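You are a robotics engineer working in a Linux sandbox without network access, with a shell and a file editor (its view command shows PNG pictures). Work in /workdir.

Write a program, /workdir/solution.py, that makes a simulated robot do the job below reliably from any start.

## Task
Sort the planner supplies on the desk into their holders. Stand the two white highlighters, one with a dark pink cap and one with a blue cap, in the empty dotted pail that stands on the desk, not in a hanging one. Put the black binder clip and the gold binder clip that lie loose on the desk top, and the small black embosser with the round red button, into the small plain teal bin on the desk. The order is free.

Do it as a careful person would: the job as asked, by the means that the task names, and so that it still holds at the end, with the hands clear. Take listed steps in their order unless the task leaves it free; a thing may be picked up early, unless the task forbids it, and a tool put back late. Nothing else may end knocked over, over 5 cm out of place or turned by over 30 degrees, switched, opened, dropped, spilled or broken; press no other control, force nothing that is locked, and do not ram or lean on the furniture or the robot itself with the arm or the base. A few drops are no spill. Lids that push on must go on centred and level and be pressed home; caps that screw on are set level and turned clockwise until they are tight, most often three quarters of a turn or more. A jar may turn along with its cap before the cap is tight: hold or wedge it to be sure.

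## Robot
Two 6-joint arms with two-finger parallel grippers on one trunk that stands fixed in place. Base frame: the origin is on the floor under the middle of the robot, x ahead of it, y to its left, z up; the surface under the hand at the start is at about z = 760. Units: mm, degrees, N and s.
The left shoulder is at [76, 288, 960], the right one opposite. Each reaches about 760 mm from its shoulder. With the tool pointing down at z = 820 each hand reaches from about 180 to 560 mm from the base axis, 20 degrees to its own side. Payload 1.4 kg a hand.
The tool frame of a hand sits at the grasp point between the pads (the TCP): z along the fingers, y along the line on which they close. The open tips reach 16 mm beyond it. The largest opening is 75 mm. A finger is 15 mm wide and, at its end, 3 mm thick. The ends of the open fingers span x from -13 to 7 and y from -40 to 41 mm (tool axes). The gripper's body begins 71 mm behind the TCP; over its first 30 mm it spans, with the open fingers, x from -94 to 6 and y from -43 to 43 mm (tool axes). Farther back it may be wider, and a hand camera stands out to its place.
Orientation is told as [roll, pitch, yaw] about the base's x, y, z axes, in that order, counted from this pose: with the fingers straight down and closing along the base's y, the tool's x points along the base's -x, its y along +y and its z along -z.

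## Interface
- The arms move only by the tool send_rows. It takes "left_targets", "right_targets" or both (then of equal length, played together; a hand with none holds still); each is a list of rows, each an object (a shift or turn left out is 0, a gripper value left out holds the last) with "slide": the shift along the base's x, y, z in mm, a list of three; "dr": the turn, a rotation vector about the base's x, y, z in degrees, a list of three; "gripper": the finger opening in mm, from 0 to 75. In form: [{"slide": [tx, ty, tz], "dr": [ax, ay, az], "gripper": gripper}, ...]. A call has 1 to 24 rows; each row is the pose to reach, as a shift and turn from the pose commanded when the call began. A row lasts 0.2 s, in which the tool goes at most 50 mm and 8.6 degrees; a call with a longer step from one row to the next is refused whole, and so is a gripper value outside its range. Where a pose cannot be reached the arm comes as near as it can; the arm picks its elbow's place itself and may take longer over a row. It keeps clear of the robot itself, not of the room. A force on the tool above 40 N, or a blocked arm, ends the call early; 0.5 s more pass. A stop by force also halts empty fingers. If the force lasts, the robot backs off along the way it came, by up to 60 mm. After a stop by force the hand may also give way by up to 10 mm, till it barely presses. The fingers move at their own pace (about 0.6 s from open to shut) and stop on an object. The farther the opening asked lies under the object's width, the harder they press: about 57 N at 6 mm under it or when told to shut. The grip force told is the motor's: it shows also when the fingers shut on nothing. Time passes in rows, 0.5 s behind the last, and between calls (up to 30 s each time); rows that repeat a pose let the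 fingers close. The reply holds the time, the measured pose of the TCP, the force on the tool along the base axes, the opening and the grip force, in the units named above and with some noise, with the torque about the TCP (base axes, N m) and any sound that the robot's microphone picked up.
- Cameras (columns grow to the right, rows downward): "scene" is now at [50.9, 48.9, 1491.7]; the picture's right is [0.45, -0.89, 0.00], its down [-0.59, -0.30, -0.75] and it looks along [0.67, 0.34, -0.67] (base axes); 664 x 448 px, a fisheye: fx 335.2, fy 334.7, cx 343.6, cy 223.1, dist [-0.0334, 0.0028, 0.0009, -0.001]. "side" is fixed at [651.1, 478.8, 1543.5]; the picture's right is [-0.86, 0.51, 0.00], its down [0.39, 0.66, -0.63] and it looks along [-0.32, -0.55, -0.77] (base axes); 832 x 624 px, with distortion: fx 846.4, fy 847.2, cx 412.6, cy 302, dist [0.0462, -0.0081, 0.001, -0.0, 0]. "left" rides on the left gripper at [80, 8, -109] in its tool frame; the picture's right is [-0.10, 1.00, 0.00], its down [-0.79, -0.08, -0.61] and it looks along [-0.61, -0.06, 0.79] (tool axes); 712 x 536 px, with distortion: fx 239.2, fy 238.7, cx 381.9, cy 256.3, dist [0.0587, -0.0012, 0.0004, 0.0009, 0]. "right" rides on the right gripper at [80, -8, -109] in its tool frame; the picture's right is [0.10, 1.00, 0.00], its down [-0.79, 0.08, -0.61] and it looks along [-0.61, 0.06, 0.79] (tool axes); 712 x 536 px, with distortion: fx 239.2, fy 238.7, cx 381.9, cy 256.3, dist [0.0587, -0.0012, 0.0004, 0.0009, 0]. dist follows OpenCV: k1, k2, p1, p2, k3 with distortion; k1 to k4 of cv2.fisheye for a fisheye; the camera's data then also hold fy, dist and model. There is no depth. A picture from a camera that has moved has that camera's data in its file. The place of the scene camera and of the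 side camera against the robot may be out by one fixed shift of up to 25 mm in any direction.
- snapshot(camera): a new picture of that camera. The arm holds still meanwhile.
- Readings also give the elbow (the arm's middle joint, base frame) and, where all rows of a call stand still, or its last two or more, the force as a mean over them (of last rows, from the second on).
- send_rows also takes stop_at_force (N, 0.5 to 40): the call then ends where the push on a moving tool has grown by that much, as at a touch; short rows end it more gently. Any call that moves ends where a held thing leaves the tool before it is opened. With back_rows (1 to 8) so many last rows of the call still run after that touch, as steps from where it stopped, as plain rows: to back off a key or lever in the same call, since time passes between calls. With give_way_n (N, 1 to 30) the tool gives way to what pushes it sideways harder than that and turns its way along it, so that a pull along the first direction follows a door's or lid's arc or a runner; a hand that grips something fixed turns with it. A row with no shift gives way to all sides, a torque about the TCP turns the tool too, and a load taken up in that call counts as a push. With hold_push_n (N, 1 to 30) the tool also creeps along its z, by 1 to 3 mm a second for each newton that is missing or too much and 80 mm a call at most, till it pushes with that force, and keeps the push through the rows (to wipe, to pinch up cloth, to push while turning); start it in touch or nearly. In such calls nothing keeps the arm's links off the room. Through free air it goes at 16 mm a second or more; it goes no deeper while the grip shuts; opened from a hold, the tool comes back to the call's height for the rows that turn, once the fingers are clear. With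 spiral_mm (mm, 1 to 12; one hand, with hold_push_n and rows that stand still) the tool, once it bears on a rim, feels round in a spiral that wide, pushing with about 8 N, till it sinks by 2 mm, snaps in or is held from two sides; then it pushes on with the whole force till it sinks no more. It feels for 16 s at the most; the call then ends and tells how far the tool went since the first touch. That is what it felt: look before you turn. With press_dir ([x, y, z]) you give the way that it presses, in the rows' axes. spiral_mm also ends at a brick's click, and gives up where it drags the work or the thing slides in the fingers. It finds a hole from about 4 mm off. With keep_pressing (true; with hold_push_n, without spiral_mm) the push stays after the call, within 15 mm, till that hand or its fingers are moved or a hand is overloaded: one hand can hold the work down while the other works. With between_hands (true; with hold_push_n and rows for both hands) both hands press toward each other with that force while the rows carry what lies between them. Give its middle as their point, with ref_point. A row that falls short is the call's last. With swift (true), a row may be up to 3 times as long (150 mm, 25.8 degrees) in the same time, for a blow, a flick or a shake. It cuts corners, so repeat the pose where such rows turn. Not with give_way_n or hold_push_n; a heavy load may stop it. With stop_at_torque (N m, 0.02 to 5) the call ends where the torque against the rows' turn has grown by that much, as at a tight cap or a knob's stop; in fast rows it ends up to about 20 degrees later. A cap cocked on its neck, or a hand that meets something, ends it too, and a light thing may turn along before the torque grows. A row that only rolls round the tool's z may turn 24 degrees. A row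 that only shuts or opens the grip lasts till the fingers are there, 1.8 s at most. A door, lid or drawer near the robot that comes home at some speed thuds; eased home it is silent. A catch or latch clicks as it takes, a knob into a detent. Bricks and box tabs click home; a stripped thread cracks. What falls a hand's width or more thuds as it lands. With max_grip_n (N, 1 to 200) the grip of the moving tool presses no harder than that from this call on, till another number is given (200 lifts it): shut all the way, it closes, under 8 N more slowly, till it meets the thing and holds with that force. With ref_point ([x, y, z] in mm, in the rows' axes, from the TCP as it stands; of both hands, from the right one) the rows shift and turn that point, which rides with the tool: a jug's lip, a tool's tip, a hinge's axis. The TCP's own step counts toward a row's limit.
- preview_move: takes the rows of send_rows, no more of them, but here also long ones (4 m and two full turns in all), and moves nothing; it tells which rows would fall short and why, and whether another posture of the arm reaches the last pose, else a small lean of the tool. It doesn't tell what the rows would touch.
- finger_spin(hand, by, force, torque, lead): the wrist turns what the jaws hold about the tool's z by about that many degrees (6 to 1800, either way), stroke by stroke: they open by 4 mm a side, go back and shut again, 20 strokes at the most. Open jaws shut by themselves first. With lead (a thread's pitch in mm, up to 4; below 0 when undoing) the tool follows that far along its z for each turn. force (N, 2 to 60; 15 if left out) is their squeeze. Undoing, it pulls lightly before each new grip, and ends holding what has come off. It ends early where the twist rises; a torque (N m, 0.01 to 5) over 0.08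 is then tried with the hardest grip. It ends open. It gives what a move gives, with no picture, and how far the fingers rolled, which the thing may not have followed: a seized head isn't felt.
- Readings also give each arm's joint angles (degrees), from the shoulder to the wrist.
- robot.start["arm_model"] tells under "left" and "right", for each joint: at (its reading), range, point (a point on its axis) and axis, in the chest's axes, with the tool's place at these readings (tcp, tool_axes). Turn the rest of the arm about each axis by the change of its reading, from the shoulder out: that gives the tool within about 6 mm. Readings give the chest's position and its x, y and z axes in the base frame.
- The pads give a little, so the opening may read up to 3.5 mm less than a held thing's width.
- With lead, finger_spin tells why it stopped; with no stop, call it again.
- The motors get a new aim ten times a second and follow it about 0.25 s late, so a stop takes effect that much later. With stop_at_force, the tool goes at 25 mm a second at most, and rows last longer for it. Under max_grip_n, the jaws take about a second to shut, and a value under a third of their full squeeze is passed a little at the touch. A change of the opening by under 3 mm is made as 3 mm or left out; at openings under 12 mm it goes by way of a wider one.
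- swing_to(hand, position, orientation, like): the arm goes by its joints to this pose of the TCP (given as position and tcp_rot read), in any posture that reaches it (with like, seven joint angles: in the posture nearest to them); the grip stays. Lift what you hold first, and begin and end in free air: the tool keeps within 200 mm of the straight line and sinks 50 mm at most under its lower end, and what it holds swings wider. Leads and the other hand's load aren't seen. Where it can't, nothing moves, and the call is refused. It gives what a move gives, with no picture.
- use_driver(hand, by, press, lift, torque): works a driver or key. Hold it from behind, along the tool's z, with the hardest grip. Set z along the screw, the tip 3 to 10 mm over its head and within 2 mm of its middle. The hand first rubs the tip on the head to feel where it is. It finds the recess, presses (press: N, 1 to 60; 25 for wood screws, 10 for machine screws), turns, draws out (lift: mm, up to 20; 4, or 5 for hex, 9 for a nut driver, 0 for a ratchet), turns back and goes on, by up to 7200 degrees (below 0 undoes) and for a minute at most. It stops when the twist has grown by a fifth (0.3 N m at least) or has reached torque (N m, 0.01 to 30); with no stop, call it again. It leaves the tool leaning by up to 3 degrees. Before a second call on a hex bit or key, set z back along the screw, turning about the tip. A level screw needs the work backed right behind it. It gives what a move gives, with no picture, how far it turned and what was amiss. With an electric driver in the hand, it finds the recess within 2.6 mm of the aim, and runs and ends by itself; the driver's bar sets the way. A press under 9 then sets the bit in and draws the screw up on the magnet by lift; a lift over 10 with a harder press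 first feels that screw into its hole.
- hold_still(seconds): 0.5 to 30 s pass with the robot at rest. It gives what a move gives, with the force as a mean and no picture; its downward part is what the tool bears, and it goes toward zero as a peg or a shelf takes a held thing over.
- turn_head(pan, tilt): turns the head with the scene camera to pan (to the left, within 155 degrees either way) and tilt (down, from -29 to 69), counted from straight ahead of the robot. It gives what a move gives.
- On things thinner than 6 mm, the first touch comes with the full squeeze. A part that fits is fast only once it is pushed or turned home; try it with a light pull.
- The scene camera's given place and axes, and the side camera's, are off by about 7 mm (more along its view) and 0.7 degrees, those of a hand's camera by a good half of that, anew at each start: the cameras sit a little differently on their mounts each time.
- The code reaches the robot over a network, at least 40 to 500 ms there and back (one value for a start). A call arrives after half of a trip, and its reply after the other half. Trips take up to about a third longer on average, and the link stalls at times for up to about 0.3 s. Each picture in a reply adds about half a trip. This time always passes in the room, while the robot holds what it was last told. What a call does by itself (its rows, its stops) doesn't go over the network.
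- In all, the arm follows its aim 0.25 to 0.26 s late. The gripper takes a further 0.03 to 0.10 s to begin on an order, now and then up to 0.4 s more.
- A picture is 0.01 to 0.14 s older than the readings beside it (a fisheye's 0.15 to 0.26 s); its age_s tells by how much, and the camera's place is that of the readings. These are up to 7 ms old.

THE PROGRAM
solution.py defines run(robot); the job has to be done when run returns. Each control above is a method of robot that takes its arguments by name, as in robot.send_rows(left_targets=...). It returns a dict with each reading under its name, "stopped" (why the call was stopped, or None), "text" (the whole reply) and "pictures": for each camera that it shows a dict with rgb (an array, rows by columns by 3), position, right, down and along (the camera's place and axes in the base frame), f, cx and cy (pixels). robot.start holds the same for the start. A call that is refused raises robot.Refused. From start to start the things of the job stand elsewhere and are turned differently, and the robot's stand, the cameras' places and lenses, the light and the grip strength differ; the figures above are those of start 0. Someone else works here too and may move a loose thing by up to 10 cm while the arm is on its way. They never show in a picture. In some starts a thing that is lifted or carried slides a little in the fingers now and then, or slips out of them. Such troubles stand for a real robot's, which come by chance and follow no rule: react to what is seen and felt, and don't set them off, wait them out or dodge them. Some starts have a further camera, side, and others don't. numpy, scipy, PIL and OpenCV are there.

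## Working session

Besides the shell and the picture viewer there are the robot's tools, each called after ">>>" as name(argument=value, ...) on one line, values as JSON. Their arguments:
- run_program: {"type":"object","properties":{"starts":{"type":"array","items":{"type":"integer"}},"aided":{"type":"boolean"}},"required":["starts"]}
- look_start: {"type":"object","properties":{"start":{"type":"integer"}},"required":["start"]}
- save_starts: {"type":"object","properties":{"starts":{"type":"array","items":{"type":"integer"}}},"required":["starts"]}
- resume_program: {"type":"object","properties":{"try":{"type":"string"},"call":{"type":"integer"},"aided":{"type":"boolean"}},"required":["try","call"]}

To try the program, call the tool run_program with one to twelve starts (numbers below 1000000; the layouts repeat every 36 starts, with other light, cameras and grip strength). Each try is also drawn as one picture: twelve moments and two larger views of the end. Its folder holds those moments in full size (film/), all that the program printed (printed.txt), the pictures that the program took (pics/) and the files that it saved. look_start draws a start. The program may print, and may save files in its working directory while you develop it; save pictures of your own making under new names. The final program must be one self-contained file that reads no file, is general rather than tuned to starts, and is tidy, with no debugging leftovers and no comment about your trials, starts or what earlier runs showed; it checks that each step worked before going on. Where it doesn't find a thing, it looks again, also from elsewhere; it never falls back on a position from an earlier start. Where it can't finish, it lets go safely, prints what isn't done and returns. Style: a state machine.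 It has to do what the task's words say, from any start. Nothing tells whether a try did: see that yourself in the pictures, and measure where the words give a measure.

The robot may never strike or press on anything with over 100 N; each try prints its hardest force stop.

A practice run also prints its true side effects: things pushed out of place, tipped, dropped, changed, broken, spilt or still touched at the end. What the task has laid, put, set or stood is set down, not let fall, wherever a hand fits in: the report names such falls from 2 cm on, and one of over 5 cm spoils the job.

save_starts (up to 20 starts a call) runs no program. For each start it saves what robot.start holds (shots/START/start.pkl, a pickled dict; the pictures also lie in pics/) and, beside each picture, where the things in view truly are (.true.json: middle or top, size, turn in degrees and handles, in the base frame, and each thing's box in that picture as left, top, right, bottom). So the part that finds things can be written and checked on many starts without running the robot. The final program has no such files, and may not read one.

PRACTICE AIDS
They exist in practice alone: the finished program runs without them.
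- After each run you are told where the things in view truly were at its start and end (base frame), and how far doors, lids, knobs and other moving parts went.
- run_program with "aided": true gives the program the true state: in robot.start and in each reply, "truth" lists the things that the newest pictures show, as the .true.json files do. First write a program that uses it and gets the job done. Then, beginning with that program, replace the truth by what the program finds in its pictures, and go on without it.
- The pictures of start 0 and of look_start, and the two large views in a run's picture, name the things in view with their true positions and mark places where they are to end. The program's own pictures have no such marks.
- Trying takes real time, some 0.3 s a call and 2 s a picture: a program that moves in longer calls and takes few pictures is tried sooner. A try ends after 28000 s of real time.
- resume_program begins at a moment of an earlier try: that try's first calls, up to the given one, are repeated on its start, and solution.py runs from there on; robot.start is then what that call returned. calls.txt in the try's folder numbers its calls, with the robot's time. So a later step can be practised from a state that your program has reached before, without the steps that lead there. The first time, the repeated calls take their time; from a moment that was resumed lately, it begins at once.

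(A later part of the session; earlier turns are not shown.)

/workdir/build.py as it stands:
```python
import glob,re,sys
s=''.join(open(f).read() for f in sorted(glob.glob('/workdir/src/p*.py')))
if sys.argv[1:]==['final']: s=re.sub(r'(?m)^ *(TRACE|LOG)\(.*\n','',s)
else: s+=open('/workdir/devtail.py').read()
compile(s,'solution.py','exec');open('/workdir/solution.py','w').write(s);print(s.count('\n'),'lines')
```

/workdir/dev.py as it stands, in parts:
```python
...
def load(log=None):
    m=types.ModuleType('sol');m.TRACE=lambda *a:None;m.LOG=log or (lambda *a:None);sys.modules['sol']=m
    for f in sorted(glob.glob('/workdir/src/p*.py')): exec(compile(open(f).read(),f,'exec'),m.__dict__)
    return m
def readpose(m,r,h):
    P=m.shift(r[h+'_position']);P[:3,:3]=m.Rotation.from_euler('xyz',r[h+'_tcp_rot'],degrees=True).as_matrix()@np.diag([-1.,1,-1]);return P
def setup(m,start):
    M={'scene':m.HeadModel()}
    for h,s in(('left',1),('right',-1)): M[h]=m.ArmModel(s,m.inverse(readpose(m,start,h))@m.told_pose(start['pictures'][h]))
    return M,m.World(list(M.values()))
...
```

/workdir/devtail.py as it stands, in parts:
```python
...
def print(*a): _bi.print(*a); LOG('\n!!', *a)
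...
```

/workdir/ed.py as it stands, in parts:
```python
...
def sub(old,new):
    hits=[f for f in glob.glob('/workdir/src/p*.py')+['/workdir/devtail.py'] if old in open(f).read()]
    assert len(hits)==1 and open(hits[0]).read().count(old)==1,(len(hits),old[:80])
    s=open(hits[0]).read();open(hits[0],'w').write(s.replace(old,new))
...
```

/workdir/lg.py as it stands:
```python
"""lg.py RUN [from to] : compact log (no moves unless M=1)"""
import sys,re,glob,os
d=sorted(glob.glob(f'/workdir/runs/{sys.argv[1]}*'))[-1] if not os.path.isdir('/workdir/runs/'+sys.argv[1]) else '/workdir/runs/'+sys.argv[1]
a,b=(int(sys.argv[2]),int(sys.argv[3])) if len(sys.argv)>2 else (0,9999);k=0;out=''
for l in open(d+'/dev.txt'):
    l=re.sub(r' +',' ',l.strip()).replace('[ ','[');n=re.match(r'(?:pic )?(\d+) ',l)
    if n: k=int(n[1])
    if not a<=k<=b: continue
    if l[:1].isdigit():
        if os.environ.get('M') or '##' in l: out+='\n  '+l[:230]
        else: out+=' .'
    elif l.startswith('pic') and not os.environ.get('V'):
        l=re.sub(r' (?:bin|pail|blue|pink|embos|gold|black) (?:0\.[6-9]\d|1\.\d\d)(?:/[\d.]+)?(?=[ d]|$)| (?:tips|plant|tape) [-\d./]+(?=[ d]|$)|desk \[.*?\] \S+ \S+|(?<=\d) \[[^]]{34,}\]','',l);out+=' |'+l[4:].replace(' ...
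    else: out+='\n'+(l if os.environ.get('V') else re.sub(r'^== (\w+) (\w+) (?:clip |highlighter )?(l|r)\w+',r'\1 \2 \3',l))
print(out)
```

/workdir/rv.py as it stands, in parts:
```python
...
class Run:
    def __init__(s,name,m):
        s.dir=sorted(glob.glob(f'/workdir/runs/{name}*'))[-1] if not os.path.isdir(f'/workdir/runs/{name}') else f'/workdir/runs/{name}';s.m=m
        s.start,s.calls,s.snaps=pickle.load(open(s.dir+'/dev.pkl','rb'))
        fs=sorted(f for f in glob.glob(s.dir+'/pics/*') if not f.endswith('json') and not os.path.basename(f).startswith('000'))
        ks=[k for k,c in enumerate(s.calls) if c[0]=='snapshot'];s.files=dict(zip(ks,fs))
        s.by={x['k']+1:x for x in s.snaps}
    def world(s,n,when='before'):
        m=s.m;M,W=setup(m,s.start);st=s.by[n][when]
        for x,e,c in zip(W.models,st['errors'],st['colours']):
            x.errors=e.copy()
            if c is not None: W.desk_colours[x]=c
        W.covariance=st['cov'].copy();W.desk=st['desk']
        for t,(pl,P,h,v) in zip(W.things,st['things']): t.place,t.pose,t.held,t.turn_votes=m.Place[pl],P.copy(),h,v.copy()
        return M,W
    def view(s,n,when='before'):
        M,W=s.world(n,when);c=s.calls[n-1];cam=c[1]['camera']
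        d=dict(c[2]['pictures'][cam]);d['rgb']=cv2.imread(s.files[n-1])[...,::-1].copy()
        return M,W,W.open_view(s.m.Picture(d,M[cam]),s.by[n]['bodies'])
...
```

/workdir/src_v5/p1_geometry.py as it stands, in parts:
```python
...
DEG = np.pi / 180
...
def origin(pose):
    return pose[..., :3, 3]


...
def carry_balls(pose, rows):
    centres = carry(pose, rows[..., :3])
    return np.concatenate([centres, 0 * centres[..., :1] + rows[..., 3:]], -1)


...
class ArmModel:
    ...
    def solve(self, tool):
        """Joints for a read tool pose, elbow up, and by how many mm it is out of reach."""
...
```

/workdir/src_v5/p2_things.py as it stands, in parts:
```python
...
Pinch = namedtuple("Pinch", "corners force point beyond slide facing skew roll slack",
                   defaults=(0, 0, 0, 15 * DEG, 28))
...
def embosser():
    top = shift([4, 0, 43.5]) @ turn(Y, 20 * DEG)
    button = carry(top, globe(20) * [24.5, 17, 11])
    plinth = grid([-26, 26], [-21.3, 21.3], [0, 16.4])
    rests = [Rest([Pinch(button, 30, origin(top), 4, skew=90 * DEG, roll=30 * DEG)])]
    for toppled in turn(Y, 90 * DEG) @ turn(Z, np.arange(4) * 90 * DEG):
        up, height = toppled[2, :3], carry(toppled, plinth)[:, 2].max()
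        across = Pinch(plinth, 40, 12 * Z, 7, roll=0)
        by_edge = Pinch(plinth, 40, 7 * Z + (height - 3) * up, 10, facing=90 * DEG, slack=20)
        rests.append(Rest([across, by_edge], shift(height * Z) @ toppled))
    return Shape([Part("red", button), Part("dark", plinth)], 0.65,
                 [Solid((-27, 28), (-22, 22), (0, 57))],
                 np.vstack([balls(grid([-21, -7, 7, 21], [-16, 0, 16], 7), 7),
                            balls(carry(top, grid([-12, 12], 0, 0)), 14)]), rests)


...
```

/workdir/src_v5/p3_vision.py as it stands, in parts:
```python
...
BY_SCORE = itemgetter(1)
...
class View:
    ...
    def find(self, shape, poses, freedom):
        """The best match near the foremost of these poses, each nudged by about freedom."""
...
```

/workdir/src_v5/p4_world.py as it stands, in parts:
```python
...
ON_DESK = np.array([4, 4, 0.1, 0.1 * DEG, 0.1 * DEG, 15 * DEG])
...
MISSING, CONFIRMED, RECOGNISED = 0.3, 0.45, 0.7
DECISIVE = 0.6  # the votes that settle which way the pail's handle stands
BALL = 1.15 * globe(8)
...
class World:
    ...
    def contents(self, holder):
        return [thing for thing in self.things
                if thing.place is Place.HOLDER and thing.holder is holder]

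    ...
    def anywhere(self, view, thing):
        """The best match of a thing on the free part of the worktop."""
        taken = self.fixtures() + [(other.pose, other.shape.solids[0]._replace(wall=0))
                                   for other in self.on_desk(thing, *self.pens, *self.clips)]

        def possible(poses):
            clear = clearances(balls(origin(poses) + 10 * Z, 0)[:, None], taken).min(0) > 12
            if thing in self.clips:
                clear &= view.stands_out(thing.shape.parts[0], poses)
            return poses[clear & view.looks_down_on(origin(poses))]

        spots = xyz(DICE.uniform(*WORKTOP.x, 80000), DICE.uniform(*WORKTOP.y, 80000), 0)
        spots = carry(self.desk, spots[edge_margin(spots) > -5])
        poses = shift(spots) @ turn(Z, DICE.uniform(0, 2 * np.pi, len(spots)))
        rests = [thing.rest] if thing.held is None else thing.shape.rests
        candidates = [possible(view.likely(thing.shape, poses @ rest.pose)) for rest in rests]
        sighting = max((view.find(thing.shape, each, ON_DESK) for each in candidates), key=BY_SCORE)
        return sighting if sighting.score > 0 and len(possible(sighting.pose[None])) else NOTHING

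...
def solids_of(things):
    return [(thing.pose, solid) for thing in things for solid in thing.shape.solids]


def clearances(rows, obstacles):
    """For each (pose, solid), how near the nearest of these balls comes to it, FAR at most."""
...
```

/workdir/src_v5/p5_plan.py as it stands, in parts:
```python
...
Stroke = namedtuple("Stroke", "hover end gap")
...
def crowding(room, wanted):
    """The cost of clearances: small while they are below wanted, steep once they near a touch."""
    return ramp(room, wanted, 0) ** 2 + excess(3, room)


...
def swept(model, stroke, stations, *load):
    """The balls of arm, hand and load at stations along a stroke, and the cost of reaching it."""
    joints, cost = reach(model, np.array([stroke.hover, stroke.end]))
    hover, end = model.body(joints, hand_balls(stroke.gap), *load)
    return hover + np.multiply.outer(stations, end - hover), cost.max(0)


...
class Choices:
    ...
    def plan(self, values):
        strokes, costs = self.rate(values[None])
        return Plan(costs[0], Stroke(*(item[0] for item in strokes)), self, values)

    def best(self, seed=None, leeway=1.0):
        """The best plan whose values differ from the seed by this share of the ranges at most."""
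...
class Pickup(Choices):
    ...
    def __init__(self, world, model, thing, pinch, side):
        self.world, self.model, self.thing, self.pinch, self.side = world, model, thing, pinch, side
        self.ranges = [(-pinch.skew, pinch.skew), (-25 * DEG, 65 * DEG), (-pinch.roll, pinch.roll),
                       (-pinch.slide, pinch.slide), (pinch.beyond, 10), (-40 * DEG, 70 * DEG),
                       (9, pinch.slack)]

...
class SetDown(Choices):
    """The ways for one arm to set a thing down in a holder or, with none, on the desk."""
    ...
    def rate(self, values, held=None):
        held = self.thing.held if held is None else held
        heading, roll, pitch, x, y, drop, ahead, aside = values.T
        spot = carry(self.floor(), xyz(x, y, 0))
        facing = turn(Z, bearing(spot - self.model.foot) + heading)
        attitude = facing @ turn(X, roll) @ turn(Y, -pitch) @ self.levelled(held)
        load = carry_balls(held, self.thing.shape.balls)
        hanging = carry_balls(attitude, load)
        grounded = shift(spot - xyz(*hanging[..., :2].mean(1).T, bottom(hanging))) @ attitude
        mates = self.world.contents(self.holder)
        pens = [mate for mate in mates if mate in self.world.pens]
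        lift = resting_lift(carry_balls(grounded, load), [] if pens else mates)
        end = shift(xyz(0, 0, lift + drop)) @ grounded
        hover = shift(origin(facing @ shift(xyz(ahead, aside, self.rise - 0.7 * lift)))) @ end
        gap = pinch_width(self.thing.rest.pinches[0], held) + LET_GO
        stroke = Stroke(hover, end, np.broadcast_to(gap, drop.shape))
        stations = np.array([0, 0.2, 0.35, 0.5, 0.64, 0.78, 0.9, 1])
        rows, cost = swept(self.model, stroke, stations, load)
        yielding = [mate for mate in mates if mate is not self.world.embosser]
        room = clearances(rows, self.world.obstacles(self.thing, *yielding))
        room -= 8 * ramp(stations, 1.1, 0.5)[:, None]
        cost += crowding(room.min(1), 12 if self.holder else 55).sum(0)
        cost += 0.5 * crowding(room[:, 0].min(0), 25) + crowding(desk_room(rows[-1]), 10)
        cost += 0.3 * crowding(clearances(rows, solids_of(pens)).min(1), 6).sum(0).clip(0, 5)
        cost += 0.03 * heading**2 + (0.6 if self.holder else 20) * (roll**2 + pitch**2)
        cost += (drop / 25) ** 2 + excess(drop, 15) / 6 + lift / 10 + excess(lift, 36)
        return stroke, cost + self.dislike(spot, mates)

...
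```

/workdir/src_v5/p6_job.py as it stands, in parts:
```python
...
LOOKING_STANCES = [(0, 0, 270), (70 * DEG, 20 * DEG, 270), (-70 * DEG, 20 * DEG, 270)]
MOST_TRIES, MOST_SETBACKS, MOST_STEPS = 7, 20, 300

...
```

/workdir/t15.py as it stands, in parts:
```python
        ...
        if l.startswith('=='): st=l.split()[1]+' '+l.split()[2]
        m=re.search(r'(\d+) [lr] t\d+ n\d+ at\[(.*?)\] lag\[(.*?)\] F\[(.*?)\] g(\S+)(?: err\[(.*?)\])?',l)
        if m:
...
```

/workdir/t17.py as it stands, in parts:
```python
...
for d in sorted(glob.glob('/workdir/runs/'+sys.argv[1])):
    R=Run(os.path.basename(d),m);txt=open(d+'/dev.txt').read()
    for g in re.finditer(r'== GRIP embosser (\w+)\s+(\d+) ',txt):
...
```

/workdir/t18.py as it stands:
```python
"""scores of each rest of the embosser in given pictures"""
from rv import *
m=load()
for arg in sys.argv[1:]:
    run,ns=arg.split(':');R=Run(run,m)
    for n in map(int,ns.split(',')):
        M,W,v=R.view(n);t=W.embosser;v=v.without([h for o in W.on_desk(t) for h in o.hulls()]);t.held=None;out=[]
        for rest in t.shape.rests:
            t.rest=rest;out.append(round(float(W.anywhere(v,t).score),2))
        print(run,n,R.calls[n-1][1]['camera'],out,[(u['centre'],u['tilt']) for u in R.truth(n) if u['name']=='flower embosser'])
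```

```bash
cd /workdir && OMP_NUM_THREADS=1 python3 t18.py 015_start23:42 015_start30:45,67 015_start32:41,61 015_start33:47 015_start34:43 015_start35:45,52,72,91 015_start42:47,68,84 015_start44:41,52,70 016_start33:2,60 017_start34:2 018_start127:169,172,177,201,204 018_start128:128 018_start139:103,130,163
```

```text
015_start23 42 scene [0.55, 1.35, 1.05, 1.01, 1.09] [([572.0, 45.0, 787.0], 89)]
015_start30 45 scene [1.21, 1.03, 1.18, 1.07, 1.2] [([454.0, 184.0, 770.0], 0)]
015_start30 67 scene [0.53, 1.06, 1.07, 1.12, 1.28] [([503.0, 158.0, 782.0], 90)]
015_start32 41 scene [1.15, 1.16, 1.14, 1.21, 1.11] [([506.0, -60.0, 770.0], 0)]
015_start32 61 scene [0.75, 1.0, 0.92, 1.13, 0.84] [([452.0, -4.0, 787.0], 89)]
015_start33 47 scene [0.51, 1.11, 1.18, 0.94, 0.96] [([598.0, 59.0, 782.0], 96)]
015_start34 43 scene [0.35, 0.0, 0.68, 0.75, 0.69] [([660.0, -13.0, 782.0], 90)]
015_start35 45 scene [1.23, 0.92, 1.15, 1.0, 1.12] [([553.0, 80.0, 770.0], 0)]
015_start35 52 left [0.84, 0.59, 0.87, 0.85, 0.81] [([569.0, 154.0, 770.0], 0)]
015_start35 72 scene [1.06, 0.84, 1.07, 0.87, 1.0] [([520.0, 57.0, 770.0], 0)]
015_start35 91 scene [1.07, 0.85, 1.07, 0.76, 1.04] [([490.0, 84.0, 770.0], 0)]
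015_start42 47 scene [1.13, 0.8, 0.83, 0.76, 0.83] [([486.0, 29.0, 770.0], 0)]
015_start42 68 scene [1.03, 0.8, 0.73, 0.75, 0.69] [([454.0, 53.0, 770.0], 0)]
015_start42 84 scene [1.0, 0.78, 0.77, 0.85, 0.77] [([453.0, 9.0, 770.0], 0)]
015_start44 41 scene [1.21, 0.95, 1.03, 0.85, 1.02] [([522.0, 101.0, 770.0], 0)]
015_start44 52 left [0.9, 0.74, 0.63, 0.8, 0.8] [([594.0, 61.0, 770.0], 0)]
015_start44 70 scene [0.7, 0.0, 0.75, 0.91, 0.76] [([504.0, 188.0, 782.0], 96)]Traceback (most recent call last):
  File "/workdir/t18.py", line 9, in <module>
    t.rest=rest;out.append(round(float(W.anywhere(v,t).score),2))
                                       ~~~~~~~~~~^^^^^
  File "/workdir/src/p4_world.py", line 120, in anywhere
    spots = carry(self.desk, spots[edge_margin(spots) > -5])
  File "/workdir/src/p1_geometry.py", line 102, in carry
    return points @ np.swapaxes(pose[..., :3, :3], -1, -2) + origin(pose)[..., None, :]
                                ~~~~^^^^^^^^^^^^^
TypeError: 'NoneType' object is not subscriptable
```

```bash
cd /workdir && cat ed.py && python3 - <<'EOF'
from ed import *
sub("""        sighting = max((view.find(thing.shape, each, ON_DESK) for each in candidates), key=BY_SCORE)
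""","""        found = [view.find(thing.shape, each, ON_DESK) for each in candidates]
        sighting = max(found, key=lambda each: each.score + UNTOPPLED * (each is found[0]))
""")
sub("""DECISIVE = 0.6  #""","""UNTOPPLED = 0.15  # the lead in score that a thing's first rest has over its others
DECISIVE = 0.6  #""")
sub("""Pinch(button, 30, origin(top), 4, skew""","""Pinch(button, 30, origin(top), 0, skew""")
sub("""(-pinch.slide, pinch.slide), (pinch.beyond, 10), (-40 * DEG, 70 * DEG),
                       (9, pinch.slack)]""","""(-pinch.slide, pinch.slide), (pinch.beyond, min(pinch.beyond + 6, 10)),
                       (-40 * DEG, 70 * DEG), (9, pinch.slack)]""")
sub("MOST_STEPS = 7, 20, 300","MOST_STEPS = 10, 25, 350")
EOF
grep -n "BY_SCORE" src/*.py
```

```text
import glob
def sub(old,new):
    hits=[f for f in glob.glob('/workdir/src/p*.py')+['/workdir/devtail.py'] if old in open(f).read()]
    assert len(hits)==1 and open(hits[0]).read().count(old)==1,(len(hits),old[:80])
    s=open(hits[0]).read();open(hits[0],'w').write(s.replace(old,new))
def between(a,b,new):
    """replace from the start of a up to (not including) b"""
    hits=[f for f in glob.glob('/workdir/src/p*.py') if a in open(f).read()]
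    assert len(hits)==1 and open(hits[0]).read().count(a)==1,(len(hits),a)
    s=open(hits[0]).read();i=s.index(a);j=s.index(b,i+len(a));open(hits[0],'w').write(s[:i]+new+s[j:])
src/p3_vision.py:11:BY_SCORE = itemgetter(1)
```

```bash
cd /workdir && M=1 python3 lg.py 018_start127 100 117 | cut -c1-200; OMP_NUM_THREADS=1 N=2 S=1 python3 rv.py 018_start127 102 108 112 116
```

```text
 |100R held:pink 0.73>0.76 [-0.8 0. 1.4 0.2 -0.6 0.2] pail 0.52/0.65
SIGHT pink r
  101 r t208 n13 at[407.9 -108.3 966.1] lag[-1.9 -1.2 -3.3] F[-5 -2 -2] g11.8 |102R held:pink 0.77>0.78 [0.1 0. -0.3 -0. 0.3 0. ]
CARRY pink r cost 1.76 [-0.85 0.22 0.02 11.52 -16.02 5.92 -23.09 -12.78]
  103 r t214 n19 at[486.7 -77. 1024.4] lag[-0.1 -2.2 -0.5] F[1 0 1] g11.8
LOWER pink r |104R held:pink 0.53>0.53 [-0.1 0. -0. -0. 0.1 0. ] |105S cost 1.76 1.76
  106 r t216 n5 at[492.4 -71.8 1003.6] lag[0.7 0.6 5.3] F[0 0 2] g11.8 err[0.8 2.8 5.6]
  107 r t218 n7 at[499.9 -71.4 954.2] lag[0.6 2. 8.6] F[-2 -2 3] g11.8 err[-0.5 0.9 3.4] |108R |109S cost 1.76 1.76
  110 r t220 n7 at[505.2 -73.8 900.7] lag[-2.4 -1. 3.2] F[-3 -2 2] g11.8 err[-3.6 -3.7 -5.5]
  111 r t222 n4 at[514.4 -65.9 903.5] lag[0.1 2.5 16.8] F[-3 -3 5] g11.8 err[2.6 3.5 13.5] |112R pail 0.67(21) cost 1.76 1.76
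RELEASE pink r
  113 r t223 n2 at[519.5 -63.2 898.1] lag[1.3 3. 17.4] F[-3 -2 6] g20.8
  114 r t226 n11 at[487.7 -78.4 1000.1] lag[0.9 -1.4 -7.9] F[0 -2 -2] g20.8 err[1.2 -2.5 -24.9]
VERIFY pink r
  115 r t229 n13 at[406.6 -103.2 973.3] lag[-0.5 -0. -7.4] F[1 0 -3] g74.5 |116R pail 1.20(43) inside:pink 0.61
SURVEY pink r
  117 r t234 n19 at[139.6 -616.9 1010.9] lag[0.8 -0.7 -0. ] F[2 -3 3] g74.5
```

View /workdir/v/a.png

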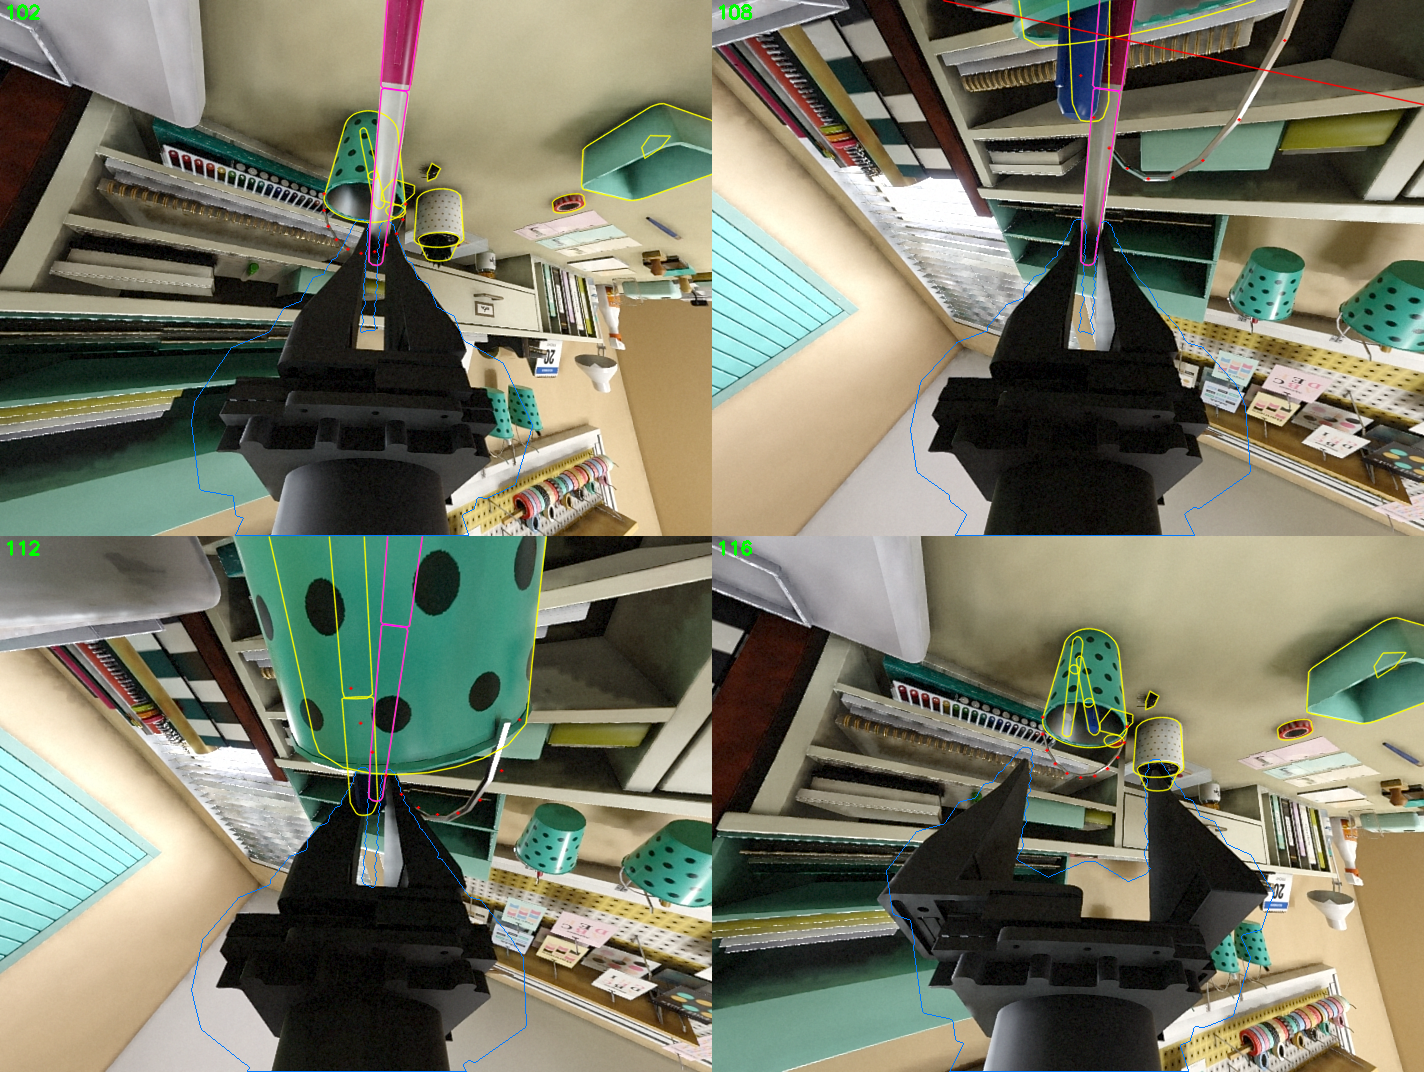

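```bash
cd /workdir && sed -i '/^BY_SCORE = itemgetter(1)$/d' src/p3_vision.py && python3 build.py && cat > t19.py <<'EOF'
"""second pen set-downs: clearance of hand and load to the first pen, as planned then and now"""
from rv import *
import re
m=load()
def clear(W,ch,v):
    p=ch.plan(v);t=ch.thing;load=m.carry_balls(t.held,t.shape.balls)
    rows,_=m.swept(ch.model,m.Stroke(*(np.array(x)[None] for x in p.stroke)),np.linspace(0,1,20),load)
    S=m.solids_of(W.contents(W.pail));n=len(load)
    o=m.clearances(rows,m.solids_of([W.pail])).min((1,2))
    return f'cost {p.cost:.1f} hand {m.clearances(rows[...,:-n,:],S).min():.0f} load {m.clearances(rows[...,-n:,:],S).min():.0f} wall {o[0]:.0f} handle {o[1]:.0f} hd {v[0]:.1f}'
for d in sorted(glob.glob('/workdir/runs/'+sys.argv[1])):
    R=Run(os.path.basename(d),m);txt=open(d+'/dev.txt').read()
    for g in re.finditer(r'== CARRY (\w+) highlighter (\w+) cost (\S+) \[(.*?)\]\s+(\d+) ',txt):
        k=int(g[5]);n=max(x for x in R.by if x<k);M,W=R.world(n,'after')
        if not W.contents(W.pail): continue
        t=[p for p in W.pens if p.name.startswith(g[1])][0];v=np.array(g[4].split(),float)
        if v[5]<2: continue
        ch=m.SetDown(W,M[g[2]],t,W.pail)
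        rest=txt[g.end():].split('== VERIFY')[0];lag=max(float(x.split()[-1]) for x in re.findall(r'lag\[(.*?)\]',rest))
        print(d[14:].replace('_start',' '),k,g[2][0],'lag',lag,'|',clear(W,ch,v),'|',clear(W,ch,ch.best(v).values) if os.environ.get('B') else '',flush=True)
EOF
OMP_NUM_THREADS=1 python3 t19.py '01[128]*'
```

```text
1723 lines
011 38 169 r lag 4.7 | cost 4.3 hand 32 load 13 wall 8 handle 8 hd -0.8 | 
011 39 164 l lag 6.1 | cost 9.7 hand 23 load 18 wall 0 handle 13 hd -2.0 | 
011 42 161 l lag 7.3 | cost 0.5 hand 16 load 10 wall 13 handle 15 hd -0.3 | 
011 43 199 r lag 1.8 | cost 0.8 hand 44 load 7 wall 12 handle 12 hd -0.3 | 
011 44 161 l lag 7.1 | cost 0.5 hand 3 load 3 wall 12 handle 12 hd -0.2 | 
011 45 158 r lag 8.5 | cost 0.6 hand 49 load 17 wall 13 handle 16 hd 2.1 | 
011 46 172 l lag 7.6 | cost 0.6 hand 51 load 31 wall 12 handle 15 hd -0.3 | 
011 49 159 l lag 11.3 | cost 0.3 hand 8 load 5 wall 13 handle 15 hd 0.3 | 
011 49 165 l lag 10.6 | cost 0.3 hand 8 load 5 wall 13 handle 15 hd 0.3 | 
011 5 160 r lag 7.9 | cost 0.6 hand 30 load 4 wall 12 handle 15 hd -0.3 | 
011 50 127 l lag 6.3 | cost 1.8 hand 48 load 20 wall 10 handle 15 hd -0.3 | 
011 51 158 r lag 3.1 | cost 0.7 hand 5 load 9 wall 11 handle 14 hd -0.9 | 
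011 53 163 r lag 9.9 | cost 0.4 hand 6 load 8 wall 14 handle 15 hd -0.3 | 
012 100 161 l lag 4.3 | cost 0.1 hand 21 load 6 wall 13 handle 16 hd -0.1 | 
012 101 160 r lag 4.7 | cost 0.4 hand 30 load 9 wall 10 handle 14 hd 2.0 | 
012 103 168 r lag 12.7 | cost 1.8 hand -4 load -10 wall 10 handle 12 hd -0.8 | 
012 90 183 r lag 3.4 | cost 0.6 hand 3 load 3 wall 8 handle 11 hd -0.6 | 
012 91 127 r lag 14.0 | cost 0.6 hand 2 load 3 wall 10 handle 11 hd 0.7 | 
012 92 183 r lag 4.1 | cost 1.1 hand 60 load 3 wall 5 handle 17 hd 2.0 | 
012 93 178 l lag 4.1 | cost 0.4 hand 40 load 21 wall 9 handle 13 hd -0.5 | 
012 94 161 r lag 10.2 | cost 0.7 hand 45 load 3 wall 7 handle 12 hd -0.6 | 
012 96 160 r lag 20.6 | cost 0.5 hand 4 load 3 wall 10 handle 17 hd 2.0 | 
012 97 161 r lag 9.4 | cost 0.3 hand 3 load 4 wall 13 handle 14 hd -0.8 | 
012 98 160 r lag 17.8 | cost 0.3 hand 46 load 5 wall 11 handle 15 hd -0.6 | 
012 99 168 r lag 4.4 | cost 0.3 hand 10 load 10 wall 10 handle 13 hd -0.1 | 
018 108 160 r lag 3.3 | cost 0.2 hand 3 load 9 wall 14 handle 17 hd -0.1 | 
018 109 171 l lag 8.6 | cost 0.7 hand 9 load 6 wall 5 handle 13 hd -0.8 | 
018 112 185 l lag -3.7 | cost 0.3 hand 46 load 6 wall 11 handle 15 hd -0.5 | 
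018 119 161 l lag 11.9 | cost 0.1 hand 35 load 5 wall 12 handle 16 hd -0.2 | 
018 120 168 l lag 8.0 | cost 0.1 hand 38 load 6 wall 12 handle 14 hd -0.0 | 
018 122 135 l lag 8.6 | cost 0.3 hand 4 load 4 wall 11 handle 15 hd 0.8 | 
018 124 164 l lag 17.8 | cost 2.0 hand -8 load -11 wall 8 handle 12 hd 0.1 | 
018 127 103 r lag 17.4 | cost 1.8 hand -1 load -8 wall 10 handle 15 hd -0.8 | 
018 128 180 l lag 5.3 | cost 1.4 hand 15 load 10 wall 5 handle 6 hd -2.0 | 
018 131 164 l lag 5.2 | cost 0.3 hand 24 load 18 wall 10 handle 12 hd -0.2 | 
018 138 168 r lag 5.2 | cost 0.4 hand 10 load 4 wall 9 handle 13 hd -0.0 | 
018 139 178 r lag 2.9 | cost 0.3 hand 15 load 17 wall 10 handle 13 hd -0.8 | 
```

```bash
cd /workdir && python3 - <<'EOF'
from ed import *
sub("cost += 0.3 * crowding(clearances(rows, solids_of(pens)).min(1), 6).sum(0).clip(0, 5)","cost += 0.4 * crowding(clearances(rows, solids_of(pens)).min(1), 12).sum(0)")
EOF
python3 build.py; (B=1 OMP_NUM_THREADS=1 python3 t19.py '018*' > a.txt &  B=1 OMP_NUM_THREADS=1 python3 t19.py '012*'; wait; cat a.txt)
```

```text
1723 lines
012 100 161 l lag 4.3 | cost 0.2 hand 21 load 6 wall 13 handle 16 hd -0.1 | cost 0.1 hand 31 load 11 wall 12 handle 16 hd 0.3
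012 101 160 r lag 4.7 | cost 0.4 hand 30 load 9 wall 10 handle 14 hd 2.0 | cost 0.4 hand 30 load 11 wall 10 handle 14 hd 2.1
012 103 168 r lag 12.7 | cost 5.8 hand -4 load -10 wall 10 handle 12 hd -0.8 | cost 0.5 hand 6 load 6 wall 9 handle 11 hd -0.9
012 90 183 r lag 3.4 | cost 0.8 hand 3 load 3 wall 8 handle 11 hd -0.6 | cost 0.7 hand 3 load 3 wall 9 handle 11 hd -0.6
012 91 127 r lag 14.0 | cost 0.8 hand 2 load 3 wall 10 handle 11 hd 0.7 | cost 0.7 hand 2 load 3 wall 10 handle 11 hd 0.7
012 92 183 r lag 4.1 | cost 1.2 hand 60 load 3 wall 5 handle 17 hd 2.0 | cost 1.2 hand 60 load 4 wall 4 handle 17 hd 2.0
012 93 178 l lag 4.1 | cost 0.4 hand 40 load 21 wall 9 handle 13 hd -0.5 | cost 0.3 hand 40 load 21 wall 9 handle 12 hd -0.5
012 94 161 r lag 10.2 | cost 0.8 hand 45 load 3 wall 7 handle 12 hd -0.6 | cost 0.8 hand 45 load 3 wall 7 handle 13 hd -0.6
012 96 160 r lag 20.6 | cost 0.7 hand 4 load 3 wall 10 handle 17 hd 2.0 | cost 0.6 hand 4 load 4 wall 10 handle 16 hd 2.0
012 97 161 r lag 9.4 | cost 0.5 hand 3 load 4 wall 13 handle 14 hd -0.8 | cost 0.5 hand 3 load 4 wall 13 handle 14 hd -0.8
012 98 160 r lag 17.8 | cost 0.4 hand 46 load 5 wall 11 handle 15 hd -0.6 | cost 0.4 hand 45 load 6 wall 10 handle 16 hd -0.6
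012 99 168 r lag 4.4 | cost 0.3 hand 10 load 10 wall 10 handle 13 hd -0.1 | cost 0.3 hand 11 load 12 wall 10 handle 12 hd -0.1
018 108 160 r lag 3.3 | cost 0.3 hand 3 load 9 wall 14 handle 17 hd -0.1 | cost 0.3 hand 4 load 10 wall 13 handle 16 hd -0.1
018 109 171 l lag 8.6 | cost 0.8 hand 9 load 6 wall 5 handle 13 hd -0.8 | cost 0.7 hand 11 load 9 wall 6 handle 13 hd -0.8
018 112 185 l lag -3.7 | cost 0.4 hand 46 load 6 wall 11 handle 15 hd -0.5 | cost 0.3 hand 45 load 10 wall 10 handle 15 hd -0.5
018 119 161 l lag 11.9 | cost 0.2 hand 35 load 5 wall 12 handle 16 hd -0.2 | cost 0.2 hand 36 load 8 wall 11 handle 16 hd -0.2
018 120 168 l lag 8.0 | cost 0.2 hand 38 load 6 wall 12 handle 14 hd -0.0 | cost 0.2 hand 39 load 7 wall 11 handle 15 hd -0.1
018 122 135 l lag 8.6 | cost 0.4 hand 4 load 4 wall 11 handle 15 hd 0.8 | cost 0.4 hand 5 load 4 wall 11 handle 15 hd 0.9
018 124 164 l lag 17.8 | cost 6.4 hand -8 load -11 wall 8 handle 12 hd 0.1 | cost 0.5 hand 53 load 14 wall 7 handle 12 hd -0.6
018 127 103 r lag 17.4 | cost 4.8 hand -1 load -8 wall 10 handle 15 hd -0.8 | cost 1.4 hand 1 load 2 wall 5 handle 16 hd 0.7
018 128 180 l lag 5.3 | cost 1.4 hand 15 load 10 wall 5 handle 6 hd -2.0 | cost 1.4 hand 15 load 10 wall 5 handle 5 hd -2.0
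018 131 164 l lag 5.2 | cost 0.3 hand 24 load 18 wall 10 handle 12 hd -0.2 | cost 0.3 hand 24 load 18 wall 10 handle 13 hd -0.2
018 138 168 r lag 5.2 | cost 0.6 hand 10 load 4 wall 9 handle 13 hd -0.0 | cost 0.6 hand 10 load 5 wall 9 handle 13 hd -0.0
018 139 178 r lag 2.9 | cost 0.3 hand 15 load 17 wall 10 handle 13 hd -0.8 | cost 0.3 hand 15 load 16 wall 10 handle 12 hd -0.8
```

```bash
cd /workdir && grep -n "force" runs/018_start112/dev.txt | cut -c1-200 | head; M=1 python3 lg.py 018_start112 126 156 | cut -c1-230; sed -n 150,272p src/p1_geometry.py
```

```text
186:    141 l t269 n4 at[529.2 -83.5 881.2] lag[-9.9  0.7 -0.4] F[-14   5  -2] g11.6 ## stopped: stopped in row 1 (left hand): the force on the tool passed its limit at 40 N (the readings are from aft
187:!! lower: stopped in row 1 (left hand): the force on the tool passed its limit at 40 N (the readings are from after the stop); the commanded pose is now the measured one
 |126L held:blue 0.43>0.53 [-2.1 -0.6 -0.3 0.3 -1.9 0.5]
SIGHT blue l
  127 l t248 n14 at[434.8 -36.2 990.8] lag[-1.3 -0.9 -11. ] F[4 -6 1] g11.6 |128L held:blue 0.43>0.56 [-0.8 -0.5 -0.3 0.4 -1.7 0.4]
CARRY blue l cost 2.0 [2.01 -0.11 -0.1 6.38 30.27 9.97 -10.64 28.3 ]
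  129 l t255 n24 at[514.4 -84. 1017.7] lag[3.2 2.4 -5.8] F[8 -3 1] g11.6
LOWER blue l |130L held:blue 0.37>0.39 [-0.1 -0.3 -0.2 0. -0.6 0.2] |131S cost 2.0 1.57
  132 l t257 n4 at[504.1 -95.3 1034.6] lag[-0.5 2.5 4.2] F[-10 5 -3] g11.6 err[-3.7 0.2 10.2]
  133 l t259 n4 at[507.6 -95.8 1026.9] lag[-0.9 2.2 6.8] F[-10 4 -2] g11.6 err[-0.3 -0.3 2.5]
  134 l t260 n5 at[512.6 -96. 994.9] lag[-2.2 -0.1 4.3] F[-4 2 0] g11.6 err[-1.5 -2.2 -2.6]
  135 l t262 n6 at[526.7 -91.7 950.4] lag[-0.2 -1.3 4.9] F[4 -2 2] g11.6 err[1.6 -1. 0.3] |136L pail 0.50 cost 1.57 1.72
  137 l t265 n7 at[534. -87.2 903.8] lag[-1.1 -1.1 3.1] F[-7 2 1] g11.6 err[-1.3 0.4 -1.8]
  138 l t266 n4 at[539.1 -87. 888.2] lag[-0.6 -1.8 2.1] F[-10 3 1] g11.6 err[0. -0.4 -1.2] |139L pink 0.90(17) cost 1.72 6.98
  140 l t268 n4 at[539.9 -86.4 896.2] lag[0.5 -2.1 9.2] F[-15 6 2] g11.6 err[0.7 -0. 6.7]
  141 l t269 n4 at[529.2 -83.5 881.2] lag[-9.9 0.7 -0.4] F[-14 5 -2] g11.6 ## stopped: stopped in row 1 (left hand): the force on the tool passed its limit at 40 N (the readings are from after the stop); the commanded pose is now 
!! lower: stopped in row 1 (left hand): the force on the tool passed its limit at 40 N (the readings are from after the stop); the commanded pose is now the measured one
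RECOVER blue l
  142 l t270 n2 at[530.7 -84.1 882.5] lag[1.5 -0.6 1.4] F[-7 2 -2] g11.6
  143 l t273 n12 at[511.2 -93. 1027.2] lag[4.6 2.1 4.7] F[-22 11 -8] g11.6 err[3.3 2.5 2.8]
SIGHT blue l
  144 l t280 n24 at[434.4 -34. 979. ] lag[0.6 7. -20.6] F[3 -3 0] g11.6 |145L held:blue 0.17>0.26 [5.1 1.2 2.3 -0.7 5.2 -1.2] pail 0.88(17)
CARRY blue l cost 1.62 [2.06 -0.13 0.02 -1.03 24.37 9.98 -8.84 25.56]
  146 l t284 n14 at[504. -5.9 969.1] lag[0.6 3.7 -3.9] F[-1 -1 -1] g11.6
  147 l t288 n14 at[508.1 -93.2 1017. ] lag[2.5 6.7 -8.8] F[-3 3 -1] g11.6
LOWER blue l |148L held:blue 0.36>0.39 [-0.3 -0.3 -0.5 0.2 -0.9 0.3] |149S pail 0.98(34) cost 1.62 1.59
  150 l t290 n4 at[507.1 -100.4 1021.7] lag[4.6 4.8 -12.8] F[9 -4 1] g11.6 err[1.6 -1.4 -3.9]
  151 l t292 n4 at[509.7 -100. 999.5] lag[3.6 3.1 -11.7] F[10 -5 3] g11.6 err[-1.1 -1.7 0.9]
  152 l t294 n7 at[517.7 -98.2 960. ] lag[0.5 2.5 -3. ] F[-12 4 -2] g11.6 err[-2.5 -0.9 8.6] |153L pail 0.53(26) cost 1.59 1.57
  154 l t296 n4 at[520.5 -96.9 945.7] lag[1.2 2.6 -8.7] F[4 -2 1] g11.6 err[0.7 0.1 -5.7]
  155 l t297 n4 at[519.8 -96.7 943.4] lag[1.4 2.8 -16.9] F[0 0 -2] g11.6 err[-0. 0.3 -8. ]
  156 l t299 n4 at[519.1 -95.6 949.7] lag[1. 4.1 -18.6] F[0 -1 0] g11.6 err[-0.6 1.4 -1.7]
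        steps = 0.8 * (first - second) + scale * noise * (high - low)
        children = np.clip(parent + DICE.random((len(parent), 1)) * steps, low, high)
        values, costs = np.vstack([values[best], children]), np.r_[costs[best], cost(children)]
    return values[costs.argmin()], costs.min()


# ---------------------------------------------------------------------------- the robot's build

# Rows of balls that fill a finger: their z, the x of the rearmost, their radius and number.
FINGER = np.vstack([balls(grid(np.linspace(back, 7 - radius, count), radius, z), radius)
                    for z, back, radius, count in (
                        (14, -2, 2, 2), (8, -8, 2.5, 3), (2, -12, 3, 3), (-5, -17, 3.8, 4),
                        (-13, -23, 4.8, 4), (-24, -31, 7, 4), (-38, -44, 10.5, 4),
                        (-56, -84, 15, 5))])
PALM = np.vstack([balls(grid([-80, -44, -8], [-29, 0, 29], -76), 18),
                  balls(grid(-44, 0, [-105, -135, -165]), 33),
                  balls(grid([0, 25, 50], 0, -120), 11), balls(grid(89, [-6, 6], -120), 25)])
LINKS = {1: balls(grid(0, 0, [170, 264]), 52),
         2: balls(grid([50, 100, 150, 200], 0, 55), 40),
         3: balls([[0, 0, 0], [35, 0, 50], [74, 0, 68]], 42)}


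def hand_balls(gap):
    """Balls that fill the hand at this opening, in the tool frame."""
    gap = np.asarray(gap, float)[..., None, None]
    finger = FINGER + gap * [0, 0.5, 0, 0]
    return np.concatenate([finger, finger * [1, -1, 1, 1], PALM + 0 * gap], -2)


class HeadModel:
    """The errors in the told place of the head camera."""

    spread = np.repeat([12, 0.8 * DEG], 3)
    drift = np.repeat([0.2, 0.02 * DEG], 3)

    def __init__(self):
        self.errors = np.zeros(6)

    def frames(self, told, errors):
        """The camera's carrier in the base frame, and the camera on its carrier."""
        carrier = shift(errors[..., :3]) @ told @ turn(errors[..., 3:])
        return carrier, shift(0 * errors[..., :3])


class ArmModel:
    """An arm's kinematics, and the errors of its joints, its foot and its camera's mount."""

    spread = np.repeat([1 * DEG, 3 * DEG, 10, 4, 0.3 * DEG], 3)
    drift = np.repeat([0.07 * DEG, 0.2 * DEG, 0.8, 0.05, 0], 3)
    axes = (Z, Y, Y, Y, Z, X)
    links = ((20, 0, 0), (0, 0, 264), (245, 0, 60), (74, 0, 0), (0, 0, 0), (166.3, 0, -44))
    tool_turn = turn(Y, 90 * DEG)
    lowest = np.array([-140, -84, -60, -85, -85, -115]) * DEG
    highest = np.array([140, 114, 72, 85, 85, 115]) * DEG
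    sag_per_lever = np.array([0, 0.001, 0.0017, 0.003, 0.008, 0]) * DEG

    def __init__(self, side, mount):
        self.foot = np.array([60.0, 300.0 * side, 960.0])
        self.parked = np.array([80 * side, -30, 45, 15, 0, 0]) * DEG
        self.mount = mount
        self.errors = np.zeros(15)

    def chain(self, joints):
        """The frames after each of the six joints, and the tool's, as the motors read them."""
        frames, frame = [], shift(self.foot)
        for index, (axis, link) in enumerate(zip(self.axes, self.links)):
            frames.append(frame @ turn(axis, joints[..., index]))
            frame = frames[-1] @ shift(link)
        return np.array(frames + [frame @ self.tool_turn])

    def solve(self, tool):
        """Joints for a read tool pose, elbow up, and by how many mm it is out of reach."""
        flange = tool @ inverse(shift(self.links[5]) @ self.tool_turn)
        wrist = origin(flange) - self.foot
        swing = bearing(wrist)
        local = turn(Z, -swing) @ flange
        pitch = np.arctan2(-local[..., 2, 0], local[..., 0, 0])
        yaw = np.arcsin(np.clip(local[..., 1, 0], -1, 1))
        roll = np.arctan2(-local[..., 1, 2], local[..., 1, 1])
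        out = length(wrist[..., :2]) - self.links[0][0] - self.links[3][0] * np.cos(pitch)
        up = wrist[..., 2] + self.links[3][0] * np.sin(pitch)
        upper, fore, span = length(self.links[1]), length(self.links[2]), np.hypot(out, up)
        lift = np.arccos(np.clip((upper**2 + span**2 - fore**2) / (2 * upper * span), -1, 1))
        bend = np.arccos(np.clip((upper**2 + fore**2 - span**2) / (2 * upper * fore), -1, 1))
        shoulder = np.pi / 2 - np.arctan2(up, out) - lift
        elbow = np.pi / 2 + np.arctan2(self.links[2][2], self.links[2][0]) - bend
        joints = np.stack([swing, shoulder, elbow, pitch - shoulder - elbow, yaw, roll], -1)
        return joints, excess(span, upper + fore)

    def sag(self, joints):
        frames = self.chain(joints)
        weight_at = origin(frames[5]) + 70 * frames[5][..., :3, 0]
        levers = [(np.cross(weight_at - origin(frame), -Z) * (frame[..., :3, :3] @ axis)).sum(-1)
                  for frame, axis in zip(frames, self.axes)]
        return np.stack(levers, -1) * self.sag_per_lever

    def true_chain(self, joints, errors):
        """Where the frames really are when the motors read these joints."""
        return shift(errors[..., 6:9]) @ self.chain(joints + self.sag(joints) + errors[..., :6])

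    def joints_for(self, tool):
        """What the motors must read for the tool to be really here, and the mm out of reach."""
        bent, short = self.solve(shift(-self.errors[6:9]) @ tool)
        bent = bent - self.errors[:6]
        return bent - self.sag(bent), short

    def overreach(self, joints):
        """By how many degrees the worst joint is out of its range; below 0 within it."""
        return np.maximum(self.lowest - joints, joints - self.highest).max(-1) / DEG

    def frames(self, told, errors):
        """The tool in the base frame and the camera on the tool, for a told camera pose."""
        joints = self.solve(told @ inverse(self.mount))[0]
        mount = shift(errors[..., 9:12]) @ self.mount @ turn(errors[..., 12:])
        return self.true_chain(joints, errors)[-1], mount

    def body(self, joints, *riders):
        """Balls that fill the arm, and the balls that ride with its tool, in the base frame."""
        frames = self.true_chain(joints, self.errors)
        return np.concatenate([carry_balls(frames[index], rows) for index, rows in LINKS.items()]
                              + [carry_balls(frames[-1], rows) for rows in riders], -2)
```

```bash
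cd /workdir && cat > t20.py <<'EOF'
from rv import *
m=load();rows=[]
for d in sorted(glob.glob('/workdir/runs/'+sys.argv[1])):
    R=Run(os.path.basename(d),m);M,W=setup(m,R.start)
    for k,c in enumerate(R.calls):
        if c[0]!='send_rows': continue
        h='left' if 'left_targets' in c[1] else 'right'
        q=np.degrees(M[h].solve(readpose(m,c[2],h))[0]);F=np.linalg.norm(c[2][h+'_wrist_force'])
        rows.append([*q,F])
        if d.endswith('112') and 128<=k<=143: print(k+1,q.round(),F.round())
r=np.array(rows)
for j,bins in ((2,[-70,-55,-50,-45,-40,-30,-20,0,30,80]),(4,[-90,-80,-75,-70,-60,-40,40,60,70,75,80,90])):
    for a,b in zip(bins,bins[1:]):
        s=r[(r[:,j]>=a)&(r[:,j]<b),6]
        if len(s): print(j,a,b,len(s),s.mean().round(1),s.max().round(1))
EOF
OMP_NUM_THREADS=1 python3 t20.py '01[128]*'
```

```text
129 [ -27.   58.  -52.   54.  -57. -111.] 9.0
132 [ -28.   58.  -56.   57.  -57. -112.] 12.0
133 [ -28.   59.  -56.   56.  -56. -112.] 11.0
134 [ -28.   60.  -52.   52.  -55. -112.] 4.0
135 [ -27.   65.  -51.   47.  -55. -110.] 5.0
137 [ -26.   72.  -54.   43.  -56. -109.] 7.0
138 [ -26.   75.  -57.   43.  -56. -108.] 10.0
140 [ -26.   78.  -64.   46.  -57. -108.] 16.0
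141 [ -26.   79.  -61.   46.  -59. -108.] 15.0
142 [ -26.   79.  -63.   47.  -59. -108.] 7.0
143 [ -28.   64.  -67.   60.  -54. -112.] 26.0
144 [-44.  27. -16.  37.   4.  -1.] 4.0
2 -70 -55 20 9.6 25.9
2 -55 -50 56 6.3 14.8
2 -50 -45 303 7.0 17.4
2 -45 -40 224 6.7 16.5
2 -40 -30 473 5.6 15.0
2 -30 -20 438 5.4 14.8
2 -20 0 923 4.1 12.7
2 0 30 1094 3.3 9.6
2 30 80 916 3.5 15.7
4 -90 -80 7 3.0 6.4
4 -80 -75 7 3.4 7.1
4 -75 -70 46 3.4 8.7
4 -70 -60 102 3.4 11.5
4 -60 -40 141 5.2 25.9
4 -40 40 4041 4.5 17.4
4 40 60 75 4.4 13.4
4 60 70 26 3.6 6.5
4 70 75 2 4.2 6.6
```

```bash
cd /workdir && python3 - <<'EOF'
from ed import *
sub("lowest = np.array([-140, -84, -60,","lowest = np.array([-140, -84, -55,")
EOF
python3 build.py
```

```text
1723 lines
```

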